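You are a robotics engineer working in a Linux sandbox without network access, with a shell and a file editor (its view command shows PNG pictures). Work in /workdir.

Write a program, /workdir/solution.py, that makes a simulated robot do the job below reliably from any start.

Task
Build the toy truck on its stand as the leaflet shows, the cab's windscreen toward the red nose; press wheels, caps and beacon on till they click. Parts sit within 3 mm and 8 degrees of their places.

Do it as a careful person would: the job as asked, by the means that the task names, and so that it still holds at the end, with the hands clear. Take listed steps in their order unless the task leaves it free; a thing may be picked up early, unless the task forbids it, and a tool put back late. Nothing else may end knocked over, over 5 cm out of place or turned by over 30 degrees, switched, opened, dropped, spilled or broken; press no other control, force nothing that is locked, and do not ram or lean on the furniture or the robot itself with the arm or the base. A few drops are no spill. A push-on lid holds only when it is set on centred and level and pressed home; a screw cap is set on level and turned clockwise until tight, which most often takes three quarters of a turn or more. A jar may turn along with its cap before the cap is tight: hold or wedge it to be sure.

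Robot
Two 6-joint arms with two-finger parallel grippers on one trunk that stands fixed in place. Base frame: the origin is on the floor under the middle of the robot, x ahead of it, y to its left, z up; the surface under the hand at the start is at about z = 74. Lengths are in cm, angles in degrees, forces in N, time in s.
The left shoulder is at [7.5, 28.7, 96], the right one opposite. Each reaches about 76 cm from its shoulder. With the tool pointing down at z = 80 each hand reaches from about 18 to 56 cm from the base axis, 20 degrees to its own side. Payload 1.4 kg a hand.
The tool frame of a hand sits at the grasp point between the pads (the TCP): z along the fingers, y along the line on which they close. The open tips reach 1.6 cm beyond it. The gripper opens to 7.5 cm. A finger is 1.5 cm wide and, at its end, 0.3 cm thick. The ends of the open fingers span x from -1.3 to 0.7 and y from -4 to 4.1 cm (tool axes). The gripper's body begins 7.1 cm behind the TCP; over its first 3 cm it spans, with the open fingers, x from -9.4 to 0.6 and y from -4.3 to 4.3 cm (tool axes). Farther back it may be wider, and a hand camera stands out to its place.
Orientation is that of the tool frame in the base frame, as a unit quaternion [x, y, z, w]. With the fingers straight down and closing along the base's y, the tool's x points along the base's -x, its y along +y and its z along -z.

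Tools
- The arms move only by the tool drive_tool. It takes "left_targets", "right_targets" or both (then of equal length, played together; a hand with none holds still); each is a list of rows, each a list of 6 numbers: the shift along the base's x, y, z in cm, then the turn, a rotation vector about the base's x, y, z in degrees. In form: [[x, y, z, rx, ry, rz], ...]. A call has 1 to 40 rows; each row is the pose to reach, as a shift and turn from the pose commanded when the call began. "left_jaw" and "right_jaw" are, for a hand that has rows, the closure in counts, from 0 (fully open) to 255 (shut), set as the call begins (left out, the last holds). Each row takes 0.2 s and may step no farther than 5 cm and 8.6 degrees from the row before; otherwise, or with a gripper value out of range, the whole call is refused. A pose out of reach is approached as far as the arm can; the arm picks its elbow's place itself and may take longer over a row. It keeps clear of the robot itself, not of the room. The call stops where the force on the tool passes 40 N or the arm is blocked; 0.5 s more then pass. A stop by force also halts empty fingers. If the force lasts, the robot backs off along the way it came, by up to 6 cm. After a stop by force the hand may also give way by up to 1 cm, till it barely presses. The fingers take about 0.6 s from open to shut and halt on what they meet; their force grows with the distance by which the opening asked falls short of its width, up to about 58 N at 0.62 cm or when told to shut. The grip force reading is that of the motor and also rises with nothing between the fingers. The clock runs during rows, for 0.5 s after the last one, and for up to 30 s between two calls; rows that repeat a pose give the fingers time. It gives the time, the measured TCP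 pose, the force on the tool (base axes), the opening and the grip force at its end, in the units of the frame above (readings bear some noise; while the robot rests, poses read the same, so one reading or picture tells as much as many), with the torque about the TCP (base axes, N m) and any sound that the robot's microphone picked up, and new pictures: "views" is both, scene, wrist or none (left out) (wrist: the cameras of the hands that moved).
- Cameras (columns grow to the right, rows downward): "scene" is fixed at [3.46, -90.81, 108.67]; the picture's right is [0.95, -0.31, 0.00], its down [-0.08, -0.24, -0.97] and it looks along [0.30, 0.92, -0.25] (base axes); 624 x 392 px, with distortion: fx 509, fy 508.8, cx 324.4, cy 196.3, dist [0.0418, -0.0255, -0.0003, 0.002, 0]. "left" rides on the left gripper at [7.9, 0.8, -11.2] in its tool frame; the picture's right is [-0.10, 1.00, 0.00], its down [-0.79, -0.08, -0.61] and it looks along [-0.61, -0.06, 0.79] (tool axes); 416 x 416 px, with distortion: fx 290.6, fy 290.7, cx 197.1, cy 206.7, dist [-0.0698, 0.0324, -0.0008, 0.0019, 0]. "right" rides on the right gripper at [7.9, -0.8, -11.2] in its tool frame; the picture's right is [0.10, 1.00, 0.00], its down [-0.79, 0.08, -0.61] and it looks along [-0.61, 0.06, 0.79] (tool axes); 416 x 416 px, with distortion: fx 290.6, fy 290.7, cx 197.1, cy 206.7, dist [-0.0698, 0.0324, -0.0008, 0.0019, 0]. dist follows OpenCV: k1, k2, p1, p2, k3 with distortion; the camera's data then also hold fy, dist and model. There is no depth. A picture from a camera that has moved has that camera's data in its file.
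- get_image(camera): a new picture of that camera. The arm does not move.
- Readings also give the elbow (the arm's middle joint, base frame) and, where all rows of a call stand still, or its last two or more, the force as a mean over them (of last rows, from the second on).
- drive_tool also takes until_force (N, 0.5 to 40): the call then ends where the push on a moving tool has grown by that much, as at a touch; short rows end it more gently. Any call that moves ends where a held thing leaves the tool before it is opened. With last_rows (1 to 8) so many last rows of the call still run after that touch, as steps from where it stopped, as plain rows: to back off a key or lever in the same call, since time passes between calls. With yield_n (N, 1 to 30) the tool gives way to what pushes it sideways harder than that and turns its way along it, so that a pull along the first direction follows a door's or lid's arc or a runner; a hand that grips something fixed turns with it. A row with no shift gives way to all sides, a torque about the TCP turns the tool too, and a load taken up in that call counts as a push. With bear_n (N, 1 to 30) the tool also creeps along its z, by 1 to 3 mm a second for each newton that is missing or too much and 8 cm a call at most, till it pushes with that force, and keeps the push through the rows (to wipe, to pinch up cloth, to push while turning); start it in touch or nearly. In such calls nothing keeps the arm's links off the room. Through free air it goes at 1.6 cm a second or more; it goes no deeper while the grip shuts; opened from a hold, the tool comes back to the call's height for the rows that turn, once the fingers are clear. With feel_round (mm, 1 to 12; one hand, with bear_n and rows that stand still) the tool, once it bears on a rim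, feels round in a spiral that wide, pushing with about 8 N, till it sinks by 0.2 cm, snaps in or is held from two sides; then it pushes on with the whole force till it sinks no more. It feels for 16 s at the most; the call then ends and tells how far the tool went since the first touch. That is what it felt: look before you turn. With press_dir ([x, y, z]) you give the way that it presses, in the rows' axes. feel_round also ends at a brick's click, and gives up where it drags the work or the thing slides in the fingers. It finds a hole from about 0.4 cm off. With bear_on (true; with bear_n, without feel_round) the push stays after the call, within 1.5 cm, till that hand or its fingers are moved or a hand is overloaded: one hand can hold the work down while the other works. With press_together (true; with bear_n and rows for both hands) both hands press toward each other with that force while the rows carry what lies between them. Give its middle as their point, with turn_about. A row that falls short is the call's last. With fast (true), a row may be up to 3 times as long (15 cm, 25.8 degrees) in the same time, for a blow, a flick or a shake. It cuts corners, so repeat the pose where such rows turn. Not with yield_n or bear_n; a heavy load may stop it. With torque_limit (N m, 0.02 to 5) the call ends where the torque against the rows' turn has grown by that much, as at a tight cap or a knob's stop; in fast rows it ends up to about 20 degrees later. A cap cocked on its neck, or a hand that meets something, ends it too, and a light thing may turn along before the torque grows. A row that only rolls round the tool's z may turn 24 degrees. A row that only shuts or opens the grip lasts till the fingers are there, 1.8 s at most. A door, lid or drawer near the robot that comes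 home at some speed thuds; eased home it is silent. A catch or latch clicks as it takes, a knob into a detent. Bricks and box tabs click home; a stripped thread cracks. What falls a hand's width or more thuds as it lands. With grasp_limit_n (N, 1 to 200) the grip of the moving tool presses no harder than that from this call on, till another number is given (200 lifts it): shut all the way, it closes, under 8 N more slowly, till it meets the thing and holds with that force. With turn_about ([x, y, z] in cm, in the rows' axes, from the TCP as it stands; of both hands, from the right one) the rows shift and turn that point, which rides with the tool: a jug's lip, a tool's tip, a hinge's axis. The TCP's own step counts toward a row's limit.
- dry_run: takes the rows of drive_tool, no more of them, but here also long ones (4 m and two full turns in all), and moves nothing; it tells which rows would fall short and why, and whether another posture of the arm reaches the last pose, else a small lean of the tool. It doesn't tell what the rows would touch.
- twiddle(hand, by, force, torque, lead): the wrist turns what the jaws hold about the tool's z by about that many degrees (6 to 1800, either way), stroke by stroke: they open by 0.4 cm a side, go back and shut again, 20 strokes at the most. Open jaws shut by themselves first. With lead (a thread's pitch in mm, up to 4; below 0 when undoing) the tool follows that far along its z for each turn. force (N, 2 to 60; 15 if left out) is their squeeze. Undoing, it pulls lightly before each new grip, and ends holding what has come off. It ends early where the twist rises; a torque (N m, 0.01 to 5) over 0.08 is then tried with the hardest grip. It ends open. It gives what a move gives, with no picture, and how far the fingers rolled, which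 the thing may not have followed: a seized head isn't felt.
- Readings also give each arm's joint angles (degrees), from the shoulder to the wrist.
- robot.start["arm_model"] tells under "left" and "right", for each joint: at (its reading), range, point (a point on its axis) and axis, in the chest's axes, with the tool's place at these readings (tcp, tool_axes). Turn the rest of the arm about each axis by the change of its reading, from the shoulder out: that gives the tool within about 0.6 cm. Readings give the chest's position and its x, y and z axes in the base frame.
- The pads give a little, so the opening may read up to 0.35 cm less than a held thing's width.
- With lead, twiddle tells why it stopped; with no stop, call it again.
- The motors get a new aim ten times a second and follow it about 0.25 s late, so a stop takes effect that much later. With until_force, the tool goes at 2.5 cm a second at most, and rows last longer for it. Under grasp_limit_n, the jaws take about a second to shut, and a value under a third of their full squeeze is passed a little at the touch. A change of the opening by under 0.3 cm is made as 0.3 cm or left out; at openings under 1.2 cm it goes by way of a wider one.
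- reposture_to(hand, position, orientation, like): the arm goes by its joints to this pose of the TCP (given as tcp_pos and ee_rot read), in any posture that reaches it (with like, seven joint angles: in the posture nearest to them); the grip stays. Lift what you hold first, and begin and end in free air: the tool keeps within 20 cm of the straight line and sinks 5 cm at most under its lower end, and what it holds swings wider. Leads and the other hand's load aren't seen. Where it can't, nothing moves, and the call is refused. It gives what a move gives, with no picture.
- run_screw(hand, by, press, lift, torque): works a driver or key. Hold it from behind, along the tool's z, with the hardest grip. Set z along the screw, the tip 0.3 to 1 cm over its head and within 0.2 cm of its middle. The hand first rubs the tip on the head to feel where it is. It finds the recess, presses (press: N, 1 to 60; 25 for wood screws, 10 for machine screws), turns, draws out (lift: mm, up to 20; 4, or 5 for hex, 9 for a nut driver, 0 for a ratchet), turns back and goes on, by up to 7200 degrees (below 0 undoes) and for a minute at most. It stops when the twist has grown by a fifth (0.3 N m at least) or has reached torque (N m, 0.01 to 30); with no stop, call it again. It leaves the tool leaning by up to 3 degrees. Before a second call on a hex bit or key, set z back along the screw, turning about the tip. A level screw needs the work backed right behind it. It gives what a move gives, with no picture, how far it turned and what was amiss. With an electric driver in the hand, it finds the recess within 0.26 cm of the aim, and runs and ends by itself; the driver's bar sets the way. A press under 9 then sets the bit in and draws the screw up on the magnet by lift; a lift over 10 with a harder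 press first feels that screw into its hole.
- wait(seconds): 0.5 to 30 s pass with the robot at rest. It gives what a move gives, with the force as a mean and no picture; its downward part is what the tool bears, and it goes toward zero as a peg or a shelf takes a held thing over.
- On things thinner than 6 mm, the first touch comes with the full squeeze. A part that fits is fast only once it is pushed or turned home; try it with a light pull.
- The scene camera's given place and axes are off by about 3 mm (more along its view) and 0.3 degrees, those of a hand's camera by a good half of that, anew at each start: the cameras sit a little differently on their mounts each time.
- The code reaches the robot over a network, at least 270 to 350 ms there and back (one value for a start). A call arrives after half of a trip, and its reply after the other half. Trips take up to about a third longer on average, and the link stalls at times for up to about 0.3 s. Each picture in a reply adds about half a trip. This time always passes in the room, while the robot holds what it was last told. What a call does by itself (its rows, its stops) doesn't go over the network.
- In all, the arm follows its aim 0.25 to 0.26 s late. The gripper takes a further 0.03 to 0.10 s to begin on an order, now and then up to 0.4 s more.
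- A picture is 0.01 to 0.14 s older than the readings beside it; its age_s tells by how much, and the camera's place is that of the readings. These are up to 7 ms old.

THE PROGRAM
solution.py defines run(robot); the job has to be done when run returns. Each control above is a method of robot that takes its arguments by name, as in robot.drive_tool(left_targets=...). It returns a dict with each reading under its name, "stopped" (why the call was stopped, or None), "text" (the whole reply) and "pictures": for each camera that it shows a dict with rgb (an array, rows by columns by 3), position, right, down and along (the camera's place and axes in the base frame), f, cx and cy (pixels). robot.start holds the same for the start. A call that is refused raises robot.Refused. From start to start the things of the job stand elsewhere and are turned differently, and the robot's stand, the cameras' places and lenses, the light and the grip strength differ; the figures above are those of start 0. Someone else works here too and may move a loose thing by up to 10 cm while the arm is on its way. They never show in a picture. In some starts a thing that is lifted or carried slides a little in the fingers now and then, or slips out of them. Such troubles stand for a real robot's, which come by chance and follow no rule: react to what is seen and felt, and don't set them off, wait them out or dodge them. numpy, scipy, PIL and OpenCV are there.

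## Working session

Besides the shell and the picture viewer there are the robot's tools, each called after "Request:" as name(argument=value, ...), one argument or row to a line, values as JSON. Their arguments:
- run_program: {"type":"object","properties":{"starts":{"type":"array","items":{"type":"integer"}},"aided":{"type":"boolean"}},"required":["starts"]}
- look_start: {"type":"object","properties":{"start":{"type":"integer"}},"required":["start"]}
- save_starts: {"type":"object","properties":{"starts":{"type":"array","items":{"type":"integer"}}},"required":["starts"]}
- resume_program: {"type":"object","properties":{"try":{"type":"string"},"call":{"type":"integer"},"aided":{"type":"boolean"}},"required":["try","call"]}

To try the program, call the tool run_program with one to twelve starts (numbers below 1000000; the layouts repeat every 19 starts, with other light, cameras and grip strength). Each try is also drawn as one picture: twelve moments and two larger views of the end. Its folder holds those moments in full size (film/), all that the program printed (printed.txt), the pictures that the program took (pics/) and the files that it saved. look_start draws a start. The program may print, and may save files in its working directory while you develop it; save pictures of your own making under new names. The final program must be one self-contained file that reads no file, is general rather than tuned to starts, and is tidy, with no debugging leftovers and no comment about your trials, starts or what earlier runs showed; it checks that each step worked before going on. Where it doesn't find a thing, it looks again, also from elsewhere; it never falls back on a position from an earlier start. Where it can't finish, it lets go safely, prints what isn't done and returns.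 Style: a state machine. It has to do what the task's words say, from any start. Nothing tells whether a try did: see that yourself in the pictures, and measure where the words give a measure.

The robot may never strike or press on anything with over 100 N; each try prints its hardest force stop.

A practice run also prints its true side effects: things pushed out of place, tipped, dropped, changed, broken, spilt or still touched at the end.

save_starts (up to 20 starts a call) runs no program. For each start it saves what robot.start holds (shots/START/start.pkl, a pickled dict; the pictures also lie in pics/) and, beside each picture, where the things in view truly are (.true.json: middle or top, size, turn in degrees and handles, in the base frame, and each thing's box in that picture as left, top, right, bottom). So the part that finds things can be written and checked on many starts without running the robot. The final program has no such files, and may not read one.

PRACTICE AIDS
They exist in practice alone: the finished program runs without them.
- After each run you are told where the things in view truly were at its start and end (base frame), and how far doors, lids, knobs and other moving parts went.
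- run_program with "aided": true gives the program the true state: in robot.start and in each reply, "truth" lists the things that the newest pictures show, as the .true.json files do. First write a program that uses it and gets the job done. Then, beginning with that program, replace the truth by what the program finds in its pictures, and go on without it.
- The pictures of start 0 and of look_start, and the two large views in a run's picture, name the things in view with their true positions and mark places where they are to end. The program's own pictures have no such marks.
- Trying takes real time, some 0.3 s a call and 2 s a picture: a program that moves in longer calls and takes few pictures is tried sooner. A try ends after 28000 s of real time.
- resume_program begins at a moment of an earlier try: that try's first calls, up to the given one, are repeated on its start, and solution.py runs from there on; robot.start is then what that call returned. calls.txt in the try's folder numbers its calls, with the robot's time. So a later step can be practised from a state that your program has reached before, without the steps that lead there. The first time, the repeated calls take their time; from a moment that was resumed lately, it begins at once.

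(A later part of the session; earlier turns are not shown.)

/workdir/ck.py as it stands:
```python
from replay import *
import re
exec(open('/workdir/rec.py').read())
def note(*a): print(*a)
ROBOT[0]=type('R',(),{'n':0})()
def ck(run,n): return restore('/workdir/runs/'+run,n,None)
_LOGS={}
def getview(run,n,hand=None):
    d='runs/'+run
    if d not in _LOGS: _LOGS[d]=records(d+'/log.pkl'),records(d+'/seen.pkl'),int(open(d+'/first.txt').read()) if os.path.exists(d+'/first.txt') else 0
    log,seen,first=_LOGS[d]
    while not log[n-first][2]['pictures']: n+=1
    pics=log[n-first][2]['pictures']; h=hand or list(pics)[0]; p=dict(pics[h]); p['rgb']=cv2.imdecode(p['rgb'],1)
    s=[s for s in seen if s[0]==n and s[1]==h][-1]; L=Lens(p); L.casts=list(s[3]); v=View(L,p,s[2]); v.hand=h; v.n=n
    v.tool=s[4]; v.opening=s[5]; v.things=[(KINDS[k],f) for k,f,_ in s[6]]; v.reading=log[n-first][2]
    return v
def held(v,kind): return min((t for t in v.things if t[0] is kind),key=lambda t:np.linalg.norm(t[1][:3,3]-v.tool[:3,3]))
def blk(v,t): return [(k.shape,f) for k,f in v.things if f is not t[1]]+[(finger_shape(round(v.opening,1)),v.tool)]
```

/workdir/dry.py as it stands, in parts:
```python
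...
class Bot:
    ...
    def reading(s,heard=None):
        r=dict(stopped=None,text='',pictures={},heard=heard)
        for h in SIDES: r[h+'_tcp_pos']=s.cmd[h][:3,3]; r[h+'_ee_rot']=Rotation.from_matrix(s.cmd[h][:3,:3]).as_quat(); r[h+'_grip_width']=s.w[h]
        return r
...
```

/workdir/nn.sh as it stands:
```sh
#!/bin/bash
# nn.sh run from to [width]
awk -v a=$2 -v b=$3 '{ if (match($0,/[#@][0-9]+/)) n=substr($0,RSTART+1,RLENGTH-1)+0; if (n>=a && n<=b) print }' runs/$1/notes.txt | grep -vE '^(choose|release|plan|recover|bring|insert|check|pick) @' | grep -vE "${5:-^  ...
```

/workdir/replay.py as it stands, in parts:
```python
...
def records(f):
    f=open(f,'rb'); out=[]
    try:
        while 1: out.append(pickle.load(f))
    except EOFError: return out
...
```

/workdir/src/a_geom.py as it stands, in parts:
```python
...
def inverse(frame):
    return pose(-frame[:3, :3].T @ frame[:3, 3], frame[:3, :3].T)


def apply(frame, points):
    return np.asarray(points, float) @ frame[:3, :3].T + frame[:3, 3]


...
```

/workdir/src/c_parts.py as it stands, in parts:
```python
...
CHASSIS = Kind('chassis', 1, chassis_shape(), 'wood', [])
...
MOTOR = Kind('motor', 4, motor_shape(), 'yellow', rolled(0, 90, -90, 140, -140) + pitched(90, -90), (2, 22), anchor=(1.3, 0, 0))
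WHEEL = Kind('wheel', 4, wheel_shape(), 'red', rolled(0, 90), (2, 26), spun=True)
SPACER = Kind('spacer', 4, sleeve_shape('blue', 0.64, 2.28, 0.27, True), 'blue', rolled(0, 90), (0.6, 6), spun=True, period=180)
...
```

View /workdir/v/a.png

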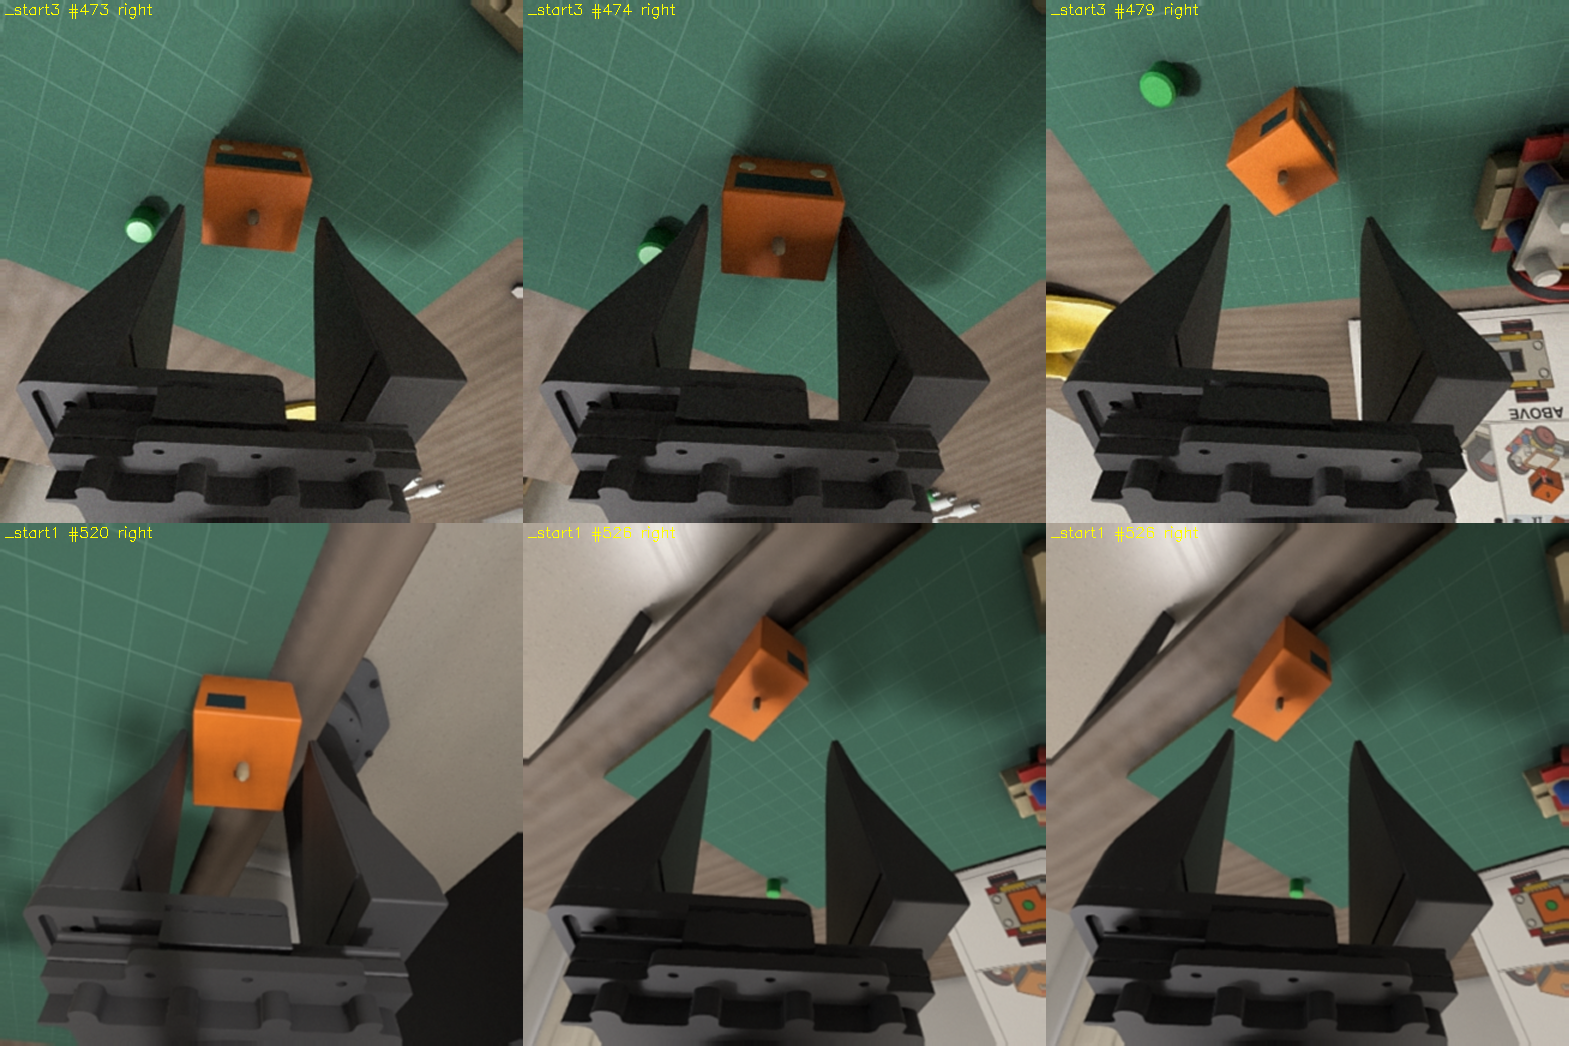

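```bash
cd /workdir && export OMP_NUM_THREADS=1 OPENBLAS_NUM_THREADS=1 && for r in 8 7 16; do grep -n -B12 'SETBACK.*spacer does not sit' runs/019_start$r/notes.txt | sed -E 's/(mot|whe|sta|dec|cab|bat|cap|bea):[^ ]* ?//g; s/ +/ /g' | cut -c1-170; echo; done
```

```text
433- #312 r cha:53,86/64/0 spa:25,80/4/0! 
434- I adv #312 off [-0.05 -0.02 2.55] ang 0.3 F [0. 1. 1.] w 1.17 
435-release @312 spacer right
436- I in #312 off [-0.05 -0.02 2.55] ang 0.3 F [0. 1. 1.] w 1.17 
437- #314 r cha:55,84/97/1 spa:61,92/36/0 spa:96,100/18/0
438-check @314 spacer right
439- relocate #314 spacer cha:55,84/97/1 spa:80,95/48/6 spa:96,100/18/0
440- #315 r cha:52,82/65/1 spa:23,30/14/0! 
441- relocate #315 spacer cha:52,82/65/1 spa:84,93/51/5 
442- #316 r cha:53,82/62/1 spa:17,40/8/1! 
443- relocate #316 spacer cha:53,82/62/1 spa:75,96/47/3 
444- #317 r cha:53,81/65/1 spa:65,97/35/3 
445: SETBACK @317 check: the spacer does not sit in its place
--
498- I adv #351 off [-0.01 -0.05 2.3 ] ang 0.2 F [-1. 4. -1.] w 1.17 
499-release @351 spacer right
500- I in #351 off [-0.01 -0.05 2.3 ] ang 0.2 F [-1. 4. -1.] w 1.17 
501- #353 r cha:48,80/58/1 spa:50,100/30/0 spa:10,72/5/0! 
502-check @353 spacer right
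503- relocate #353 spacer cha:48,80/58/1 spa:85,93/52/7 spa:10,72/5/0! 
504- #354 r cha:47,81/82/2 spa:20,31/13/0! spa:21,82/13/0 
505- relocate #354 spacer cha:47,81/82/2 spa:68,85/45/7 spa:21,82/13/0 
506- #355 r cha:43,72/40/1 spa:37,89/22/2 spa:9,75/5/0! 
507- relocate #355 spacer cha:43,72/40/1 spa:84,94/50/10 spa:9,75/5/0! 
508- #356 r cha:49,81/49/3 spa:18,30/11/0! spa:8,54/4/0! 
509- relocate #356 spacer cha:49,81/49/3 spa:76,99/49/4 spa:8,54/4/0! 
510: SETBACK @356 check: the spacer does not sit in its place

488- I adv #343 off [-0.06 -0. 2.78] ang 0.1 F [ 0. -1. 1.] w 1.12 
489-release @343 spacer right
490- I in #343 off [-0.06 -0. 2.78] ang 0.1 F [ 0. -1. 1.] w 1.12 
491- #345 r cha:46,74/77/1 spa:73,95/24/0 spa:63,97/40/0 spa:65,87/41/0 
492-check @345 spacer right
493- relocate #345 spacer cha:46,74/77/1 spa:73,95/24/0 spa:63,97/40/0 spa:86,97/57/1 
494- #346 r cha:37,77/58/1 spa:62,91/36/0 spa:59,72/40/1 
495- relocate #346 spacer cha:37,77/58/1 spa:62,91/36/0 spa:95,100/64/1 
496- #347 r cha:51,82/56/0 spa:67,89/35/0 spa:39,63/19/1 
497- relocate #347 spacer cha:51,82/56/0 spa:67,89/35/0 spa:83,92/51/7 
498- #348 r cha:47,76/55/1 spa:64,92/28/0 spa:44,94/19/0 
499- relocate #348 spacer cha:47,76/55/1 spa:64,92/28/0 spa:87,97/52/1 
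500: SETBACK @348 check: the spacer does not sit in its place

558- I adv #389 off [0. 0.03 2.6 ] ang 0.1 F [-2. -5. 0.] w 1.19 
559-release @389 spacer left
560- I in #389 off [0. 0.03 2.6 ] ang 0.1 F [-2. -5. 0.] w 1.19 
561- #391 l cha:35,66/40/0 spa:56,75/35/0 spa:71,82/46/1 
562-check @391 spacer left
563- relocate #391 spacer cha:35,66/40/0 spa:56,75/35/0 spa:94,100/60/1 
564- #392 l cha:46,74/26/0 spa:53,73/33/0 spa:29,46/18/0!
565- relocate #392 spacer cha:46,74/26/0 spa:53,73/33/0 spa:78,91/42/7
566- #393 l cha:40,68/33/0 spa:56,92/34/0 spa:32,46/18/1!
567- relocate #393 spacer cha:40,68/33/0 spa:56,92/34/0 spa:88,99/55/6
568- #394 l cha:54,82/27/1 spa:65,100/39/0 spa:38,50/19/2!
569- relocate #394 spacer cha:54,82/27/1 spa:65,100/39/0 spa:73,92/46/4
570: SETBACK @394 check: the spacer does not sit in its place
```

```bash
cd /workdir && export OMP_NUM_THREADS=1 OPENBLAS_NUM_THREADS=1 && python3 show.py 019_start8 4 2 110,60,300,260 +314 +315 +316 +317 019_start7 +345 +346 +347 +348 019_start16 +391 +392 +393 +394; python3 - <<'E'
from ck import *
for run,ns in (('019_start8',(314,315,316,317,353,354,355,356)),('019_start7',(345,346,347,348)),('019_start16',(391,392,393,394))):
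    for n in ns:
        v=getview(run,n); C=[f for k,f in v.things if k is CHASSIS][0]
        out=[]
        for k,f in v.things:
            if k is SPACER:
                L=inverse(C)@f
                if abs(L[0,3])<10 and abs(L[1,3])<4: out.append('%s t%.0f'%(L[:3,3].round(2),np.degrees(np.arccos(abs(L[2,2])))))
        print(run,n,out)
E
```

```text
019_start8 314 ['[ 8.38 -1.9   1.15] t0']
019_start8 315 ['[ 8.46 -1.52  1.32] t22']
019_start8 316 ['[ 8.2  -1.68  1.47] t21']
019_start8 317 ['[ 8.32 -1.52  1.46] t25']
019_start8 353 ['[8.43 1.9  1.15] t0', '[ 8.4  -1.88  1.18] t1']
019_start8 354 ['[8.71 2.18 1.33] t22', '[ 8.4  -1.89  1.19] t1']
019_start8 355 ['[8.41 1.92 1.13] t0', '[ 8.4  -1.89  1.19] t1']
019_start8 356 ['[8.62 2.33 1.35] t25', '[ 8.4  -1.89  1.18] t1']
019_start7 345 ['[-8.42  1.92  1.12] t1', '[8.4  1.89 1.14] t1', '[ 8.41 -1.86  1.16] t1']
019_start7 346 ['[-8.42  1.92  1.12] t1', '[8.4  1.9  1.12] t1', '[ 8.4  -1.72  1.27] t9']
019_start7 347 ['[-8.42  1.92  1.12] t1', '[8.39 1.9  1.12] t1', '[ 8.26 -1.84  1.22] t9']
019_start7 348 ['[-8.42  1.92  1.12] t1', '[8.39 1.9  1.12] t1', '[ 8.22 -1.49  1.44] t27']
019_start16 391 ['[-8.37 -1.91  1.16] t1', '[ 8.45 -1.86  1.18] t1', '[8.47 1.89 1.32] t2', '[-8.42  1.92  1.15] t2']
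019_start16 392 ['[-8.37 -1.91  1.15] t0', '[ 8.45 -1.86  1.18] t1', '[8.47 1.89 1.32] t2', '[-8.58  1.96  1.2 ] t12']
019_start16 393 ['[-8.37 -1.91  1.14] t0', '[ 8.45 -1.86  1.18] t1', '[8.47 1.89 1.32] t2', '[-8.33  2.23  1.51] t23']
019_start16 394 ['[-8.37 -1.91  1.14] t0', '[ 8.45 -1.86  1.18] t1', '[8.47 1.89 1.32] t2', '[-8.23  2.    1.62] t17']
```

View /workdir/v/a.png

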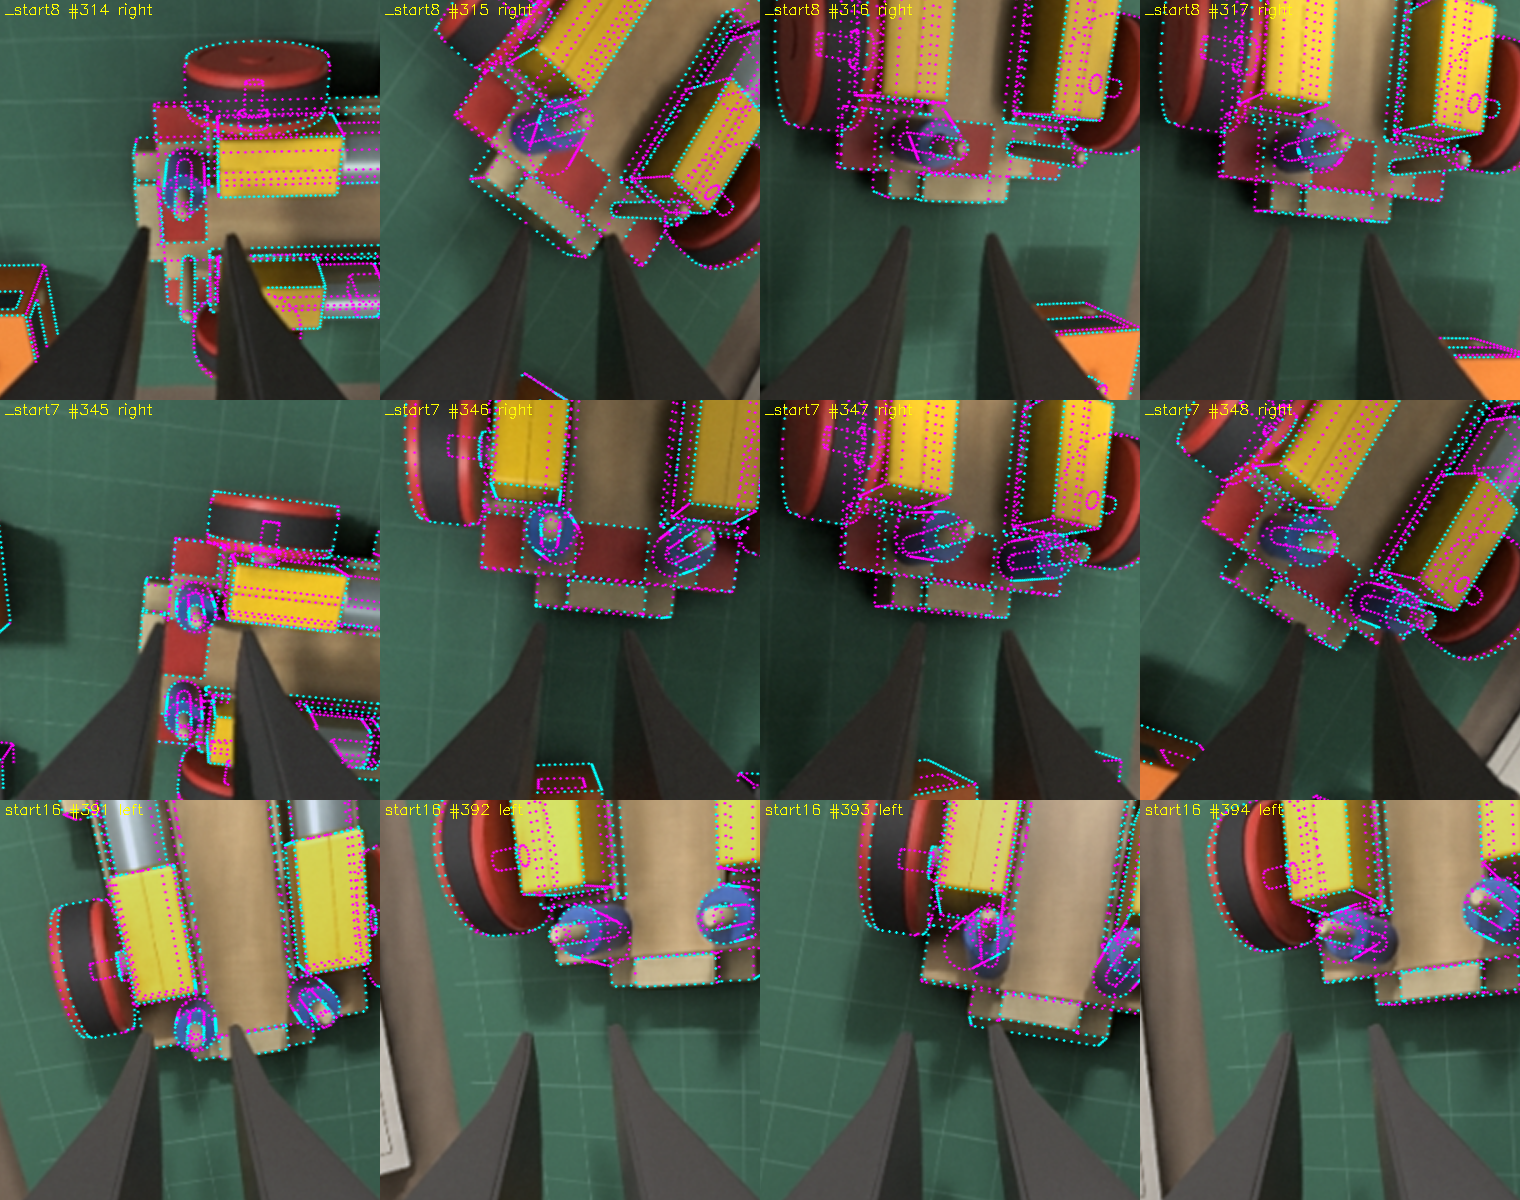

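```bash
cd /workdir && export OMP_NUM_THREADS=1 OPENBLAS_NUM_THREADS=1 && for r in 13 15; do grep -n -B22 -A12 'SETBACK.*wheel does not sit' runs/019_start$r/notes.txt | sed -E 's/(spa|sta|dec|cab|bat|cap|bea):[^ ]* ?//g; s/ +/ /g; s/^[0-9]+-//' | cut -c1-190; echo; done
```

```text
 I jaws #264 4.09 
 #265 l whe:60,91/33/1
 #266 l whe:59,94/34/2
bring @266 wheel left
 #267 l cha:50,83/49/2 mot:47,82/4/0! mot:49,63/44/1 whe:50,87/28/1 
insert @267 wheel left
 #268 l cha:50,81/68/2 mot:56,70/8/1 mot:53,63/28/2 mot:48,67/42/0 whe:31,88/10/1
 #269 l cha:52,82/69/1 mot:61,79/7/0 mot:59,79/31/1 mot:49,66/42/1 whe:36,90/10/0
 I mouth wheel #269 off [ 0. -0.03 1.13] ang 0.3 F [2. 2. 6.] w 4.09 
 #270 l cha:52,80/69/1 mot:61,78/11/0 mot:46,64/26/0 mot:53,69/46/1 whe:23,90/7/0
 I adv #270 off [-0.02 0.06 0.56] ang 0.7 F [2. 0. 6.] w 4.09 
 #271 l cha:52,82/72/1 mot:62,77/11/0 mot:52,64/31/1 mot:59,80/48/1 whe:15,87/4/0!
 I adv #271 off [-0.02 0.01 0.14] ang 0.0 F [3. 2. 7.] w 4.09 
release @271 wheel left
 I in #271 off [-0.02 0.01 0.14] ang 0.0 F [3. 2. 7.] w 4.09 
 #273 l cha:52,79/69/1 mot:59,86/11/0 mot:55,69/31/0 mot:6,16/5/0! whe:16,26/5/2! 
check @273 wheel left
 #274 l cha:57,83/93/3 mot:14,82/2/0! mot:40,61/33/1 mot:48,65/57/2 mot:26,49/20/4! whe:48,63/20/5 whe:76,98/14/1 whe:31,52/14/2!
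 relocate #274 wheel cha:57,83/93/3 mot:14,82/2/0! mot:40,61/33/1 mot:48,65/57/2 mot:26,49/20/4! whe:48,63/20/5 whe:76,98/14/1 whe:69,75/21/11
 #275 l cha:51,86/107/2 mot:22,46/5/0! mot:50,77/42/2 mot:58,84/72/1 mot:15,30/10/4! whe:49,88/7/0 whe:34,42/14/5!
 relocate #275 wheel cha:51,86/107/2 mot:22,46/5/0! mot:50,77/42/2 mot:58,84/72/1 mot:15,30/10/4! whe:49,88/7/0 whe:66,81/23/5
 #276 l cha:52,83/77/1 mot:54,85/37/1 mot:34,47/13/1! mot:46,62/39/1 mot:18,34/11/2! whe:60,98/16/1 whe:48,67/17/3 
392: SETBACK @276 check: the wheel does not sit in its place
recover @276 wheel left
choose @276 wheel left
study @276 wheel left
 #277 l cha:56,83/82/1 mot:42,83/35/1 mot:10,21/5/1! whe:61,92/22/2 whe:47,52/20/1 
 #279 l cha:49,80/87/1 mot:61,90/16/0 mot:28,39/9/1! mot:50,73/63/1 mot:19,34/7/3! whe:52,71/28/1 whe:64,86/7/0 whe:59,96/6/0 whe:68,78/23/1
plan @279 wheel left
 move wheel left w 4.2 cost 4.8 z [ 0.37 -0.05 -0.93] [ 0.12 -0.5 -0.86] from [51.3 0.2 78.7] to [52.7 0.3 78.3] seat
pick @279 wheel left
 #280 l cha:52,80/58/1 mot:56,90/27/0 mot:71,92/35/0 mot:27,43/16/4! whe:65,98/10/0 whe:51,61/18/1 
 #281 l cha:50,84/65/1 mot:44,84/18/1 mot:50,86/5/0! mot:70,92/42/1 mot:27,47/13/3! whe:46,66/9/0 whe:55,97/6/0 whe:37,44/9/0! 
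 I jaws #283 4.5 
 SETBACK @284 pick: the fingers missed the wheel

 #181 r cha:56,86/68/2 mot:59,69/30/1 mot:38,52/12/0! mot:58,83/50/1 whe:33,89/10/0
 I adv #181 off [-0.02 0.01 0.54] ang 1.7 F [-0. 2. 5.] w 4.06 
 #182 r cha:55,88/70/2 mot:53,66/34/1 mot:43,67/13/0 mot:61,88/51/0 whe:19,82/5/0!
 I adv #182 off [-0.02 -0.02 0.16] ang 0.8 F [-2. 1. 6.] w 4.06 
release @182 wheel right
 I in #182 off [-0.02 -0.02 0.16] ang 0.8 F [-2. 1. 6.] w 4.06 
 #184 r cha:57,87/72/0 mot:63,72/31/1 mot:43,81/20/0 mot:65,94/57/1 whe:55,98/19/0 
check @184 wheel right
 I sits wheel #184 off [ 0. -0. 0.21] ang 0.5 F [1. 1. 0.] w 4.75 
squeeze @184 wheel right
 #185 r cha:52,87/101/1 mot:47,72/43/0 mot:52,82/59/1 whe:52,74/26/1 
 #186 r cha:55,85/96/1 mot:42,65/38/1 mot:51,79/56/0 whe:45,73/21/0 
 I jaws #188 3.77 heard: snap
 #190 r cha:53,84/90/3 mot:36,58/33/2! mot:53,84/58/2 whe:47,63/18/0 
check @190 wheel right
 relocate #190 wheel cha:53,84/90/3 mot:36,58/33/2! mot:53,84/58/2 whe:58,75/29/4 
 #192 r cha:52,81/118/3 mot:35,55/27/2! mot:45,72/20/7 mot:85,99/56/1 mot:45,76/24/3 whe:13,23/6/26! 
 relocate #192 wheel cha:52,81/118/3 mot:35,55/27/2! mot:45,72/20/7 mot:85,99/56/1 mot:45,76/24/3 whe:53,69/30/4 
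 #193 r cha:48,73/114/3 mot:38,51/35/2! mot:52,68/45/4 mot:55,75/36/1 mot:55,76/62/2 whe:21,39/11/4!
 relocate #193 wheel cha:48,73/114/3 mot:38,51/35/2! mot:52,68/45/4 mot:55,75/36/1 mot:55,76/62/2 whe:77,91/25/12
 #194 r cha:54,82/73/1 mot:36,53/22/3! mot:55,78/47/3 mot:59,92/35/1 mot:38,60/13/1! whe:9,25/3/2! whe:42,82/4/1!
 relocate #194 wheel cha:54,82/73/1 mot:36,53/22/3! mot:55,78/47/3 mot:59,92/35/1 mot:38,60/13/1! whe:73,81/25/8 whe:42,82/4/1!
260: SETBACK @194 check: the wheel does not sit in its place
recover @194 wheel right
choose @195 wheel right
study @195 wheel right
 #197 l whe:67,88/30/0
plan @197 wheel left
 move wheel left w 4.2 cost 4.2 z [ 0.73 0.21 -0.65] [-0.56 -0.32 -0.77] from [61. 18.7 74.8] to [32.6 6.3 77.3] rest
pick @197 wheel left
 #198 l whe:72,93/25/0
 #199 l whe:78,96/24/0
 I jaws #201 4.06 
 #202 l whe:72,85/18/2
 #203 l whe:60,76/32/2
```

```bash
cd /workdir && export OMP_NUM_THREADS=1 OPENBLAS_NUM_THREADS=1 && python3 show.py 019_start13 4 1.8 90,50,310,270 +269 +271 +273 +275 019_start15 +184 +186 +190 +193 +194 +240 +260 +300; ./nn.sh 019_start13 284 410 130 | grep -v '  I\| I ' | head -40
```

```text
 SETBACK @284 pick: the fingers missed the wheel
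study @285 wheel left
 SETBACK @286 study: the wheel is not to be seen clearly
search @286 wheel left
study @287 wheel left
search @288 wheel left
study @289 wheel left
search @290 wheel left
search @293 wheel left
search @296 wheel left
search @313 wheel right
search @316 wheel right
 #320 drive_tool stop=stopped in row 17 (left hand): the arm was blocked; the commanded pose is now the measured one
 SETBACK @321 search: the left hand was held up on its way
search @322 wheel left
search @341 wheel right
study @343 wheel right
 SETBACK @350 study: the wheel is not to be seen clearly
search @351 wheel right
search @354 wheel right
search @358 wheel left
search @375 wheel right
search @378 wheel right
search @383 wheel left
search @386 wheel left
search @389 wheel left
finish @406 wheel right
```

View /workdir/v/a.png

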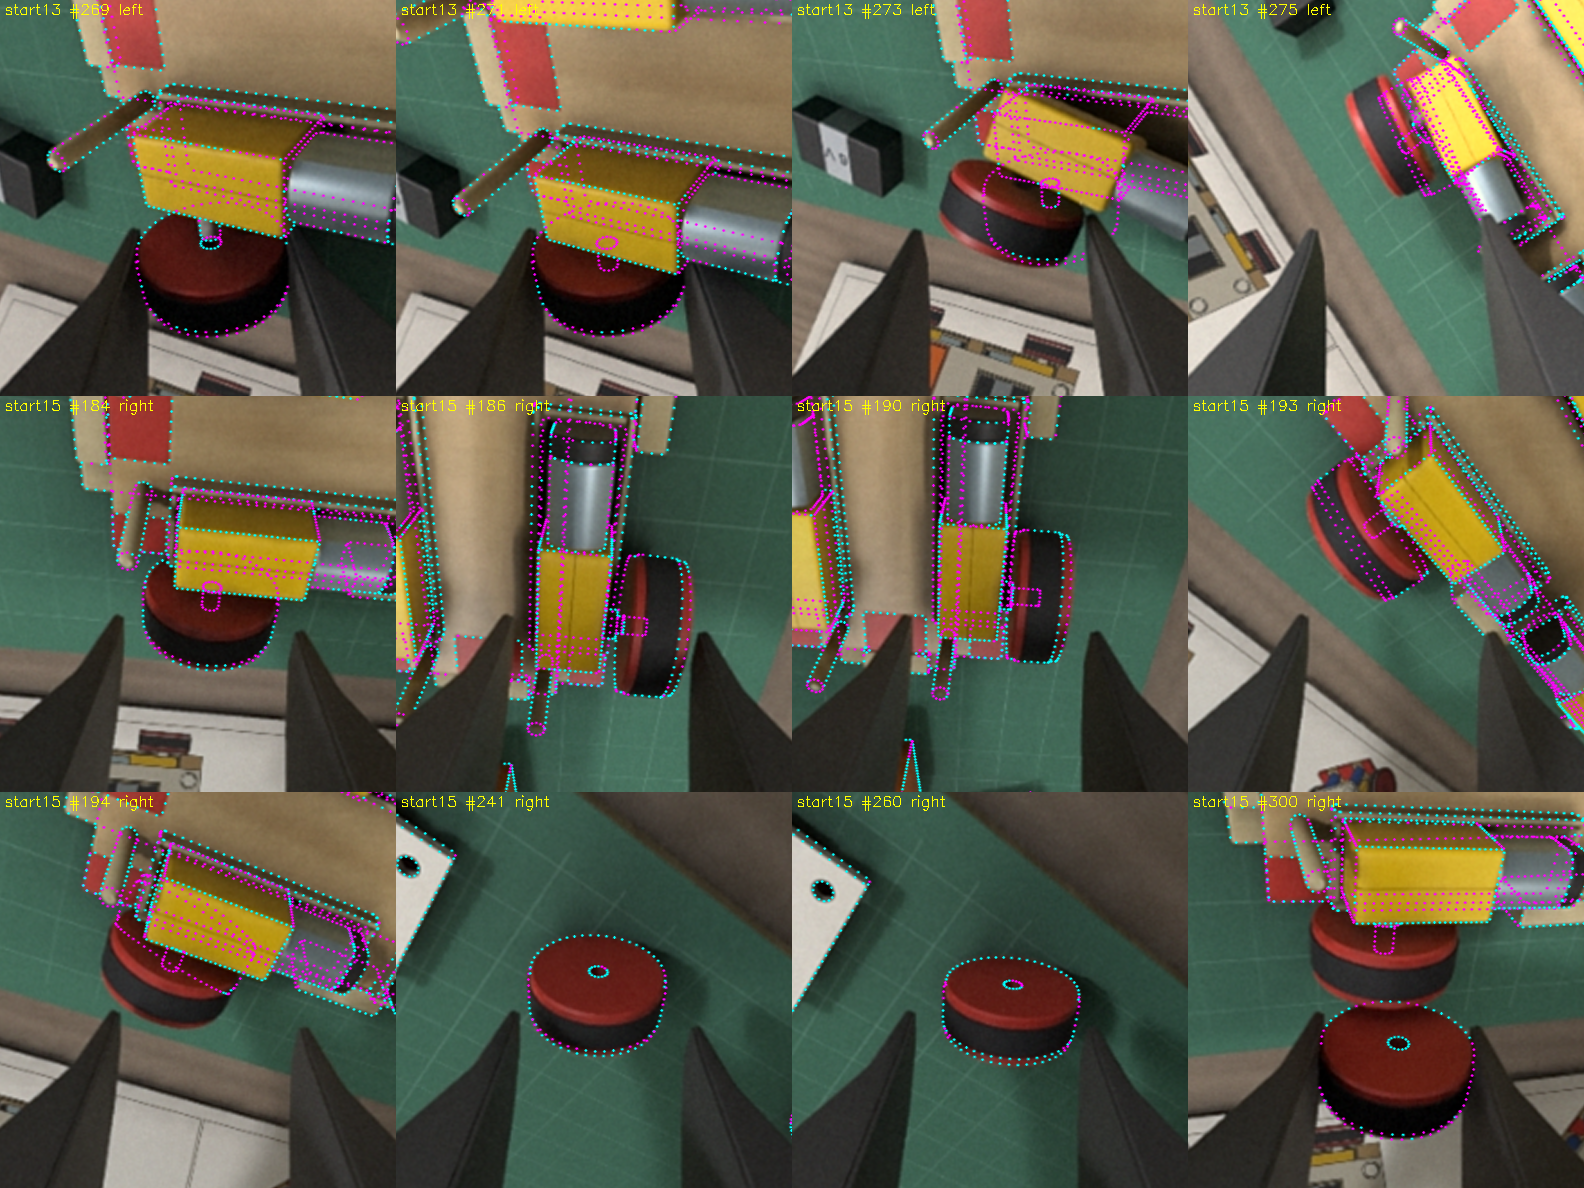

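```bash
cd /workdir && export OMP_NUM_THREADS=1 OPENBLAS_NUM_THREADS=1 && python3 - <<'E'
from ck import *
log=records('runs/019_start13/log.pkl')
for n in (270,271,272,273):
    k,r=log[n][1],log[n][2]
    print(n,np.array(k['left_targets']).round(2).tolist(),k.get('left_jaw'),'\n  ',r['left_tcp_pos'],r['left_joint angles'],r['left_grip_width'],r['left_ft_force'])
for n in (271,273):
    v=getview('019_start13',n); C=[f for k,f in v.things if k is CHASSIS][0]; print(inverse(C)@v.tool)
E
grep -B3 -m1 'pick @2[56][0-9] wheel' runs/019_start13/notes.txt | grep move; grep 'move wheel' runs/019_start13/notes.txt; cat src/e_arm.py | sed -n 1,40p
```

```text
270 [[-0.28, 0.02, -0.0, 0.05, -0.02, -0.01], [-0.54, 0.04, -0.02, 0.13, -0.11, -0.04], [-0.79, 0.06, -0.03, 0.2, -0.21, -0.06], [-0.79, 0.06, -0.03, 0.2, -0.21, -0.06]] None 
   [52.83, -0.66, 78.59] [25.1, 68.7, 0.0, 46.1, 44.7, 68.8, 26.8] 4.09 [5.9, -2.2, -0.3]
271 [[-0.13, 0.02, -0.01, -0.02, -0.57, -0.07], [-0.36, 0.03, 0.0, 0.1, -0.8, -0.04], [-0.59, 0.04, 0.02, 0.21, -1.04, -0.02], [-0.59, 0.04, 0.02, 0.21, -1.04, -0.02]] None 
   [52.38, -0.65, 78.67] [25.6, 65.3, 0.0, 52.7, 40.2, 69.7, 27.1] 4.09 [7.2, -3.0, -1.5]
272 [[0.0, 0.0, 0.0, 0.0, 0.0, 0.0], [0.0, 0.0, 0.0, 0.0, 0.0, 0.0], [0.0, 0.0, 0.0, 0.0, 0.0, 0.0]] 94 
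   [52.44, -0.72, 78.93] [25.6, 65.4, 0.0, 51.9, 40.9, 69.9, 27.2] 4.69 [-3.7, 2.0, 0.3]
273 [[0.08, -0.03, 0.21, -0.3, 0.03, 0.07], [0.08, -0.02, 0.56, -0.3, 0.03, 0.07], [0.09, -0.01, 1.26, -0.3, 0.03, 0.07], [0.1, -0.0, 1.96, -0.3, 0.03, 0.08], [0.1, 0.01, 2.66, -0.3, 0.03, 0.08], [0.11, 0.02, 3.35, -0.3, 0.03, 0.08], [0.11, 0.02, 3.35, -0.3, 0.03, 0.08]] None 
   [52.49, -0.62, 81.73] [25.5, 63.5, 0.0, 48.9, 45.9, 69.9, 27.1] 4.69 [0.2, 0.2, -2.7]
[[ 0.04 -0.87  0.49  5.91]
 [-0.99  0.01  0.11  4.61]
 [-0.1  -0.5  -0.86  1.54]
 [ 0.    0.    0.    1.  ]]
[[ 0.05 -0.87  0.49  5.89]
 [-0.99  0.01  0.11  4.72]
 [-0.1  -0.49 -0.86  4.6 ]
 [ 0.    0.    0.    1.  ]]
  move wheel left w 4.2 cost 2.0 z [-0.   -0.09 -1.  ] [ 0.09 -0.5  -0.86] from [41.6 36.5 77.2] to [52.9  0.3 78.2] seat
  move wheel left w 4.2 cost 3.5 z [ 0.41  0.58 -0.7 ] [ 0.24 -0.66 -0.71] from [43.9 37.9 75.9] to [52.  34.9 77.3] rest
  move wheel left w 4.2 cost 0.1 z [-0.07  0.2  -0.98] [ 0.18 -0.   -0.98] from [52.3 34.8 77.2] to [52.9 12.7 78.2] seat
  move wheel left w 4.2 cost 4.1 z [ 0.42 -0.63 -0.65] [-0.22 -0.6  -0.77] from [34.2 33.9 75.9] to [32.5 24.4 77.3] rest
  move wheel left w 4.2 cost 0.7 z [-0.06 -0.17 -0.98] [ 0.18  0.   -0.98] from [32.7 24.3 77.2] to [42.8 12.7 78.2] seat
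  move wheel left w 4.2 cost 4.1 z [ 0.56 -0.43 -0.71] [ 0.   -0.71 -0.71] from [41.4 29.6 75.9] to [46.  36.4 77.3] rest
  move wheel left w 4.2 cost 0.7 z [-0.   -0.13 -0.99] [ 0.19 -0.   -0.98] from [46.  36.2 77.2] to [43.   0.3 78.1] seat
  move wheel left w 4.2 cost 4.4 z [ 0.03  0.49 -0.87] [-0.    0.5  -0.87] from [31.3 41.1 75.7] to [41.5 36.4 77.3] rest
  move wheel left w 4.2 cost 2.0 z [-0.   -0.09 -1.  ] [ 0.09 -0.5  -0.86] from [41.6 36.5 77.2] to [52.9  0.3 78.2] seat
  move wheel left w 4.2 cost 4.8 z [ 0.37 -0.05 -0.93] [ 0.12 -0.5  -0.86] from [51.3  0.2 78.7] to [52.7  0.3 78.3] seat

# ---------------------------------------------------------------- the arms

SIDES = {'left': 1, 'right': -1}
DOWN = np.diag([-1.0, 1.0, -1.0])
SHOULDER = np.array([6.0, 30.0, 96.0])
SHOULDER_OUT, UPPER_ARM, FOREARM, ELBOW_OUT, WRIST_LINK = 2.0, 26.4, 24.5, 6.0, 7.41
WRIST_TO_TCP = np.array([4.4, 0.0, 16.62])
JOINT_RANGE = np.array([[-148, 173], [-88, 118], [24, 175], [-88, 88], [2, 178], [-118, 118]]) * DEG


def axis_turns(axis, angles):
    """Rotations about one of the three axes, for any number of angles."""
    angles = np.asarray(angles, float)
    result = np.zeros(angles.shape + (3, 3))
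    i, j = (axis + 1) % 3, (axis + 2) % 3
    result[..., axis, axis] = 1
    result[..., i, i] = result[..., j, j] = np.cos(angles)
    result[..., j, i] = np.sin(angles)
    result[..., i, j] = -result[..., j, i]
    return result


def arm_chain(side, joints):
    """For joint angles (..., 6): a point on each joint's axis, the axes, and the tool's pose."""
    joints = np.asarray(joints, float)
    links = [(SHOULDER * [1, side, 1], 2, -side, 0), ([SHOULDER_OUT, 0, 0], 1, 1, 0), ([0, 0, UPPER_ARM], 1, 1, 0),
             ([-ELBOW_OUT, 0, FOREARM], 1, 1, 0), ([0, 0, WRIST_LINK], 0, -side, np.pi / 2), ([0, 0, 0], 2, -side, 0)]
    place, rotation = np.zeros(joints.shape[:-1] + (3,)), np.eye(3)
    points, axes = [], []
    for index, (offset, axis, sense, zero) in enumerate(links):
        place = place + rotation @ np.asarray(offset, float)
        rotation = rotation @ axis_turns(axis, sense * (joints[..., index] - zero))
        points.append(place)
        axes.append(sense * rotation[..., axis])
    tool = np.zeros(joints.shape[:-1] + (4, 4))
    tool[..., :3, :3], tool[..., :3, 3], tool[..., 3, 3] = rotation, place + rotation @ WRIST_TO_TCP, 1
    return np.stack(points, axis=-2), np.stack(axes, axis=-2), tool
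```

```bash
cd /workdir && export OMP_NUM_THREADS=1 OPENBLAS_NUM_THREADS=1 && python3 - <<'E'
from ck import *
for n in (184,186,190,192,193,194,300):
    v=getview('019_start15',n); C=[f for k,f in v.things if k is CHASSIS][0]
    tr=v.reading['truth']; tr=tr.get('things',[]) if isinstance(tr,dict) else tr
    print(n,'true',[(x['name'][:5],x['centre'],x.get('yaw_deg',x.get('turn'))) for x in tr if x['name'] in('drive motor','bottle cap wheel') and np.linalg.norm(np.array(x['centre'])-[52,-13.5,78.2])<3.5])
    for k,f in v.things:
        if k in (MOTOR,WHEEL) and np.linalg.norm(f[:3,3]-[52,-13.5,78.2])<3.5:
            L=inverse(C)@f; print('    ',k,apply(f,k.shape.middle).round(2),L[:3,3].round(2),L[:3,2].round(2),L[:3,0].round(2))
print(tr[0])
E
python3 show.py 019_start15 3 3.2 150,80,310,220 +190 +192 +194;sed -n '/^class Fit/,/^class Patch/p' src/d_vision.py
```

```text
184 true [('drive', [51.2, -12.6, 78.2], None), ('bottl', [52.9, -14.7, 78.2], None)]
     motor [ 51.24 -12.75  78.17] [4.16 2.68 1.  ] [-0.01  1.    0.02] [ 1.    0.01 -0.01]
     wheel [ 52.9  -14.81  78.2 ] [6.2  5.01 1.03] [-0.    1.    0.03] [ 0.01  0.03 -1.  ]
186 true [('drive', [51.2, -12.6, 78.2], None), ('bottl', [52.9, -14.7, 78.2], None)]
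     motor [ 51.24 -12.76  78.16] [4.15 2.68 1.  ] [-0.    1.    0.02] [ 1.    0.   -0.01]
     wheel [ 52.9  -14.81  78.16] [6.2  5.01 1.02] [0.01 1.   0.  ] [ 0.01  0.   -1.  ]
190 true [('drive', [51.3, -12.5, 78.2], None), ('bottl', [52.8, -14.6, 78.2], None)]
     motor [ 51.28 -12.67  78.13] [4.13 2.64 1.  ] [-0.  1.  0.] [ 1.    0.   -0.02]
     wheel [ 52.75 -14.73  78.1 ] [6.19 4.75 0.97] [-0.01  1.    0.  ] [ 1.    0.01 -0.02]
192 true [('drive', [51.3, -12.5, 78.2], None), ('bottl', [52.8, -14.6, 78.2], None)]
     motor [ 51.28 -12.67  78.14] [4.12 2.63 1.02] [ 0.  1. -0.] [ 1.   -0.   -0.02]
     wheel [ 52.83 -14.73  78.12] [6.19 4.82 1.  ] [-0.15  0.94  0.31] [ 0.98  0.17 -0.05]
193 true [('drive', [51.3, -12.5, 78.2], None), ('bottl', [52.8, -14.6, 78.2], None)]
     motor [ 51.29 -12.67  78.14] [4.11 2.62 1.02] [0. 1. 0.] [ 1.   -0.   -0.02]
     wheel [ 52.82 -14.7   78.17] [6.15 4.8  1.05] [0.19 0.92 0.34] [ 0.97 -0.12 -0.23]
194 true [('drive', [51.3, -12.5, 78.2], None), ('bottl', [52.8, -14.6, 78.2], None)]
     motor [ 51.29 -12.68  78.14] [4.12 2.62 1.01] [0. 1. 0.] [ 1.   -0.   -0.02]
     wheel [ 51.98 -14.53  77.69] [5.97 3.96 0.56] [0.24 0.78 0.58] [ 0.97 -0.15 -0.2 ]
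300 true [('drive', [51.1, -12.8, 78.2], None), ('bottl', [52.5, -14.9, 78.2], None)]
     motor [ 51.15 -12.85  78.13] [4.16 2.66 0.98] [-0.    1.    0.02] [ 1.    0.   -0.02]
{'name': 'drive motor', 'centre': [44.5, -12.5, 78.2], 'size': [6.3, 2.2, 3.2], 'yaw': 89.0, 'tilt': 90, 'foot_top_z': [77.1, 79.3]}
class Fit:
    """The pose of a shape that best suits the edges in some views and a prior guess.

    quality is the share of the expected edge that was found with its colours, and support its amount;
    match is the share that was found with any colours.
    """

    NOISE = 1.0

    def __init__(self, shape, guess, covariance, views, others=(), widths=(6, 3, 1.5, 0.8), start=None):
        self.frame = guess if start is None else start
        prior = np.linalg.inv(covariance)
        self.information = np.zeros((6, 6))
        self.quality = self.match = self.support = self.expected = 0.0
        for width in widths:
            scans = [scanner(shape)(view, shape, self.frame, 2 * width + 1.5, others) for view in views]
            scans = [scan for scan in scans if len(scan.points)]
            if not scans:
                break
            for _ in range(4):
                gaps, ratings, gains = (np.concatenate(part) for part in
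                                        zip(*(scan.match(self.frame, width) for scan in scans)))
                shares = np.concatenate([scan.weights for scan in scans])
                weights = shares * ratings / (self.NOISE ** 2 + 0.25 * width ** 2)
                self.information = gains.T @ (gains * weights[:, None])
                pull = gains.T @ (weights * gaps) + prior @ twist_between(self.frame, guess)
                self.frame = twisted(self.frame, np.linalg.solve(self.information + prior, pull))
            telling = np.concatenate([scan.telling for scan in scans])
            self.support, self.expected = (telling * ratings).sum(), telling.sum()
            self.quality = self.support / self.expected
            self.match = telling @ np.concatenate([scan.found(self.frame) for scan in scans]) / self.expected
        self.covariance = np.linalg.inv(self.information + prior)
        change = twist_between(guess, self.frame)
        self.pull = prior @ change
        self.surprise = change @ self.pull



def silhouette(view, shape, frame, mask, value, corner=(0, 0), rim=0):
    """Paints a shape's outline into a mask whose first pixel lies at the given corner."""
    for solid in shape.solids:
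        corners = apply(frame, solid.corners)
        depths = (corners - view.camera[:3, 3]) @ view.camera[:3, 2] - 2
        front, back = corners[depths > 0], corners[depths <= 0]
        if len(front):
            shares = depths[depths > 0, None] / (depths[depths > 0, None] - depths[depths <= 0])
            cuts = front[:, None] + shares[..., None] * (back - front[:, None])
            pixels = view.project(np.r_[front, cuts.reshape(-1, 3)]) - corner
            hull = cv2.convexHull(np.round(4 * pixels).astype(np.int32))
            cv2.fillConvexPoly(mask, hull, value, shift=2)
            if rim:
                cv2.polylines(mask, [hull], True, value, rim, shift=2)


class Patch:
```

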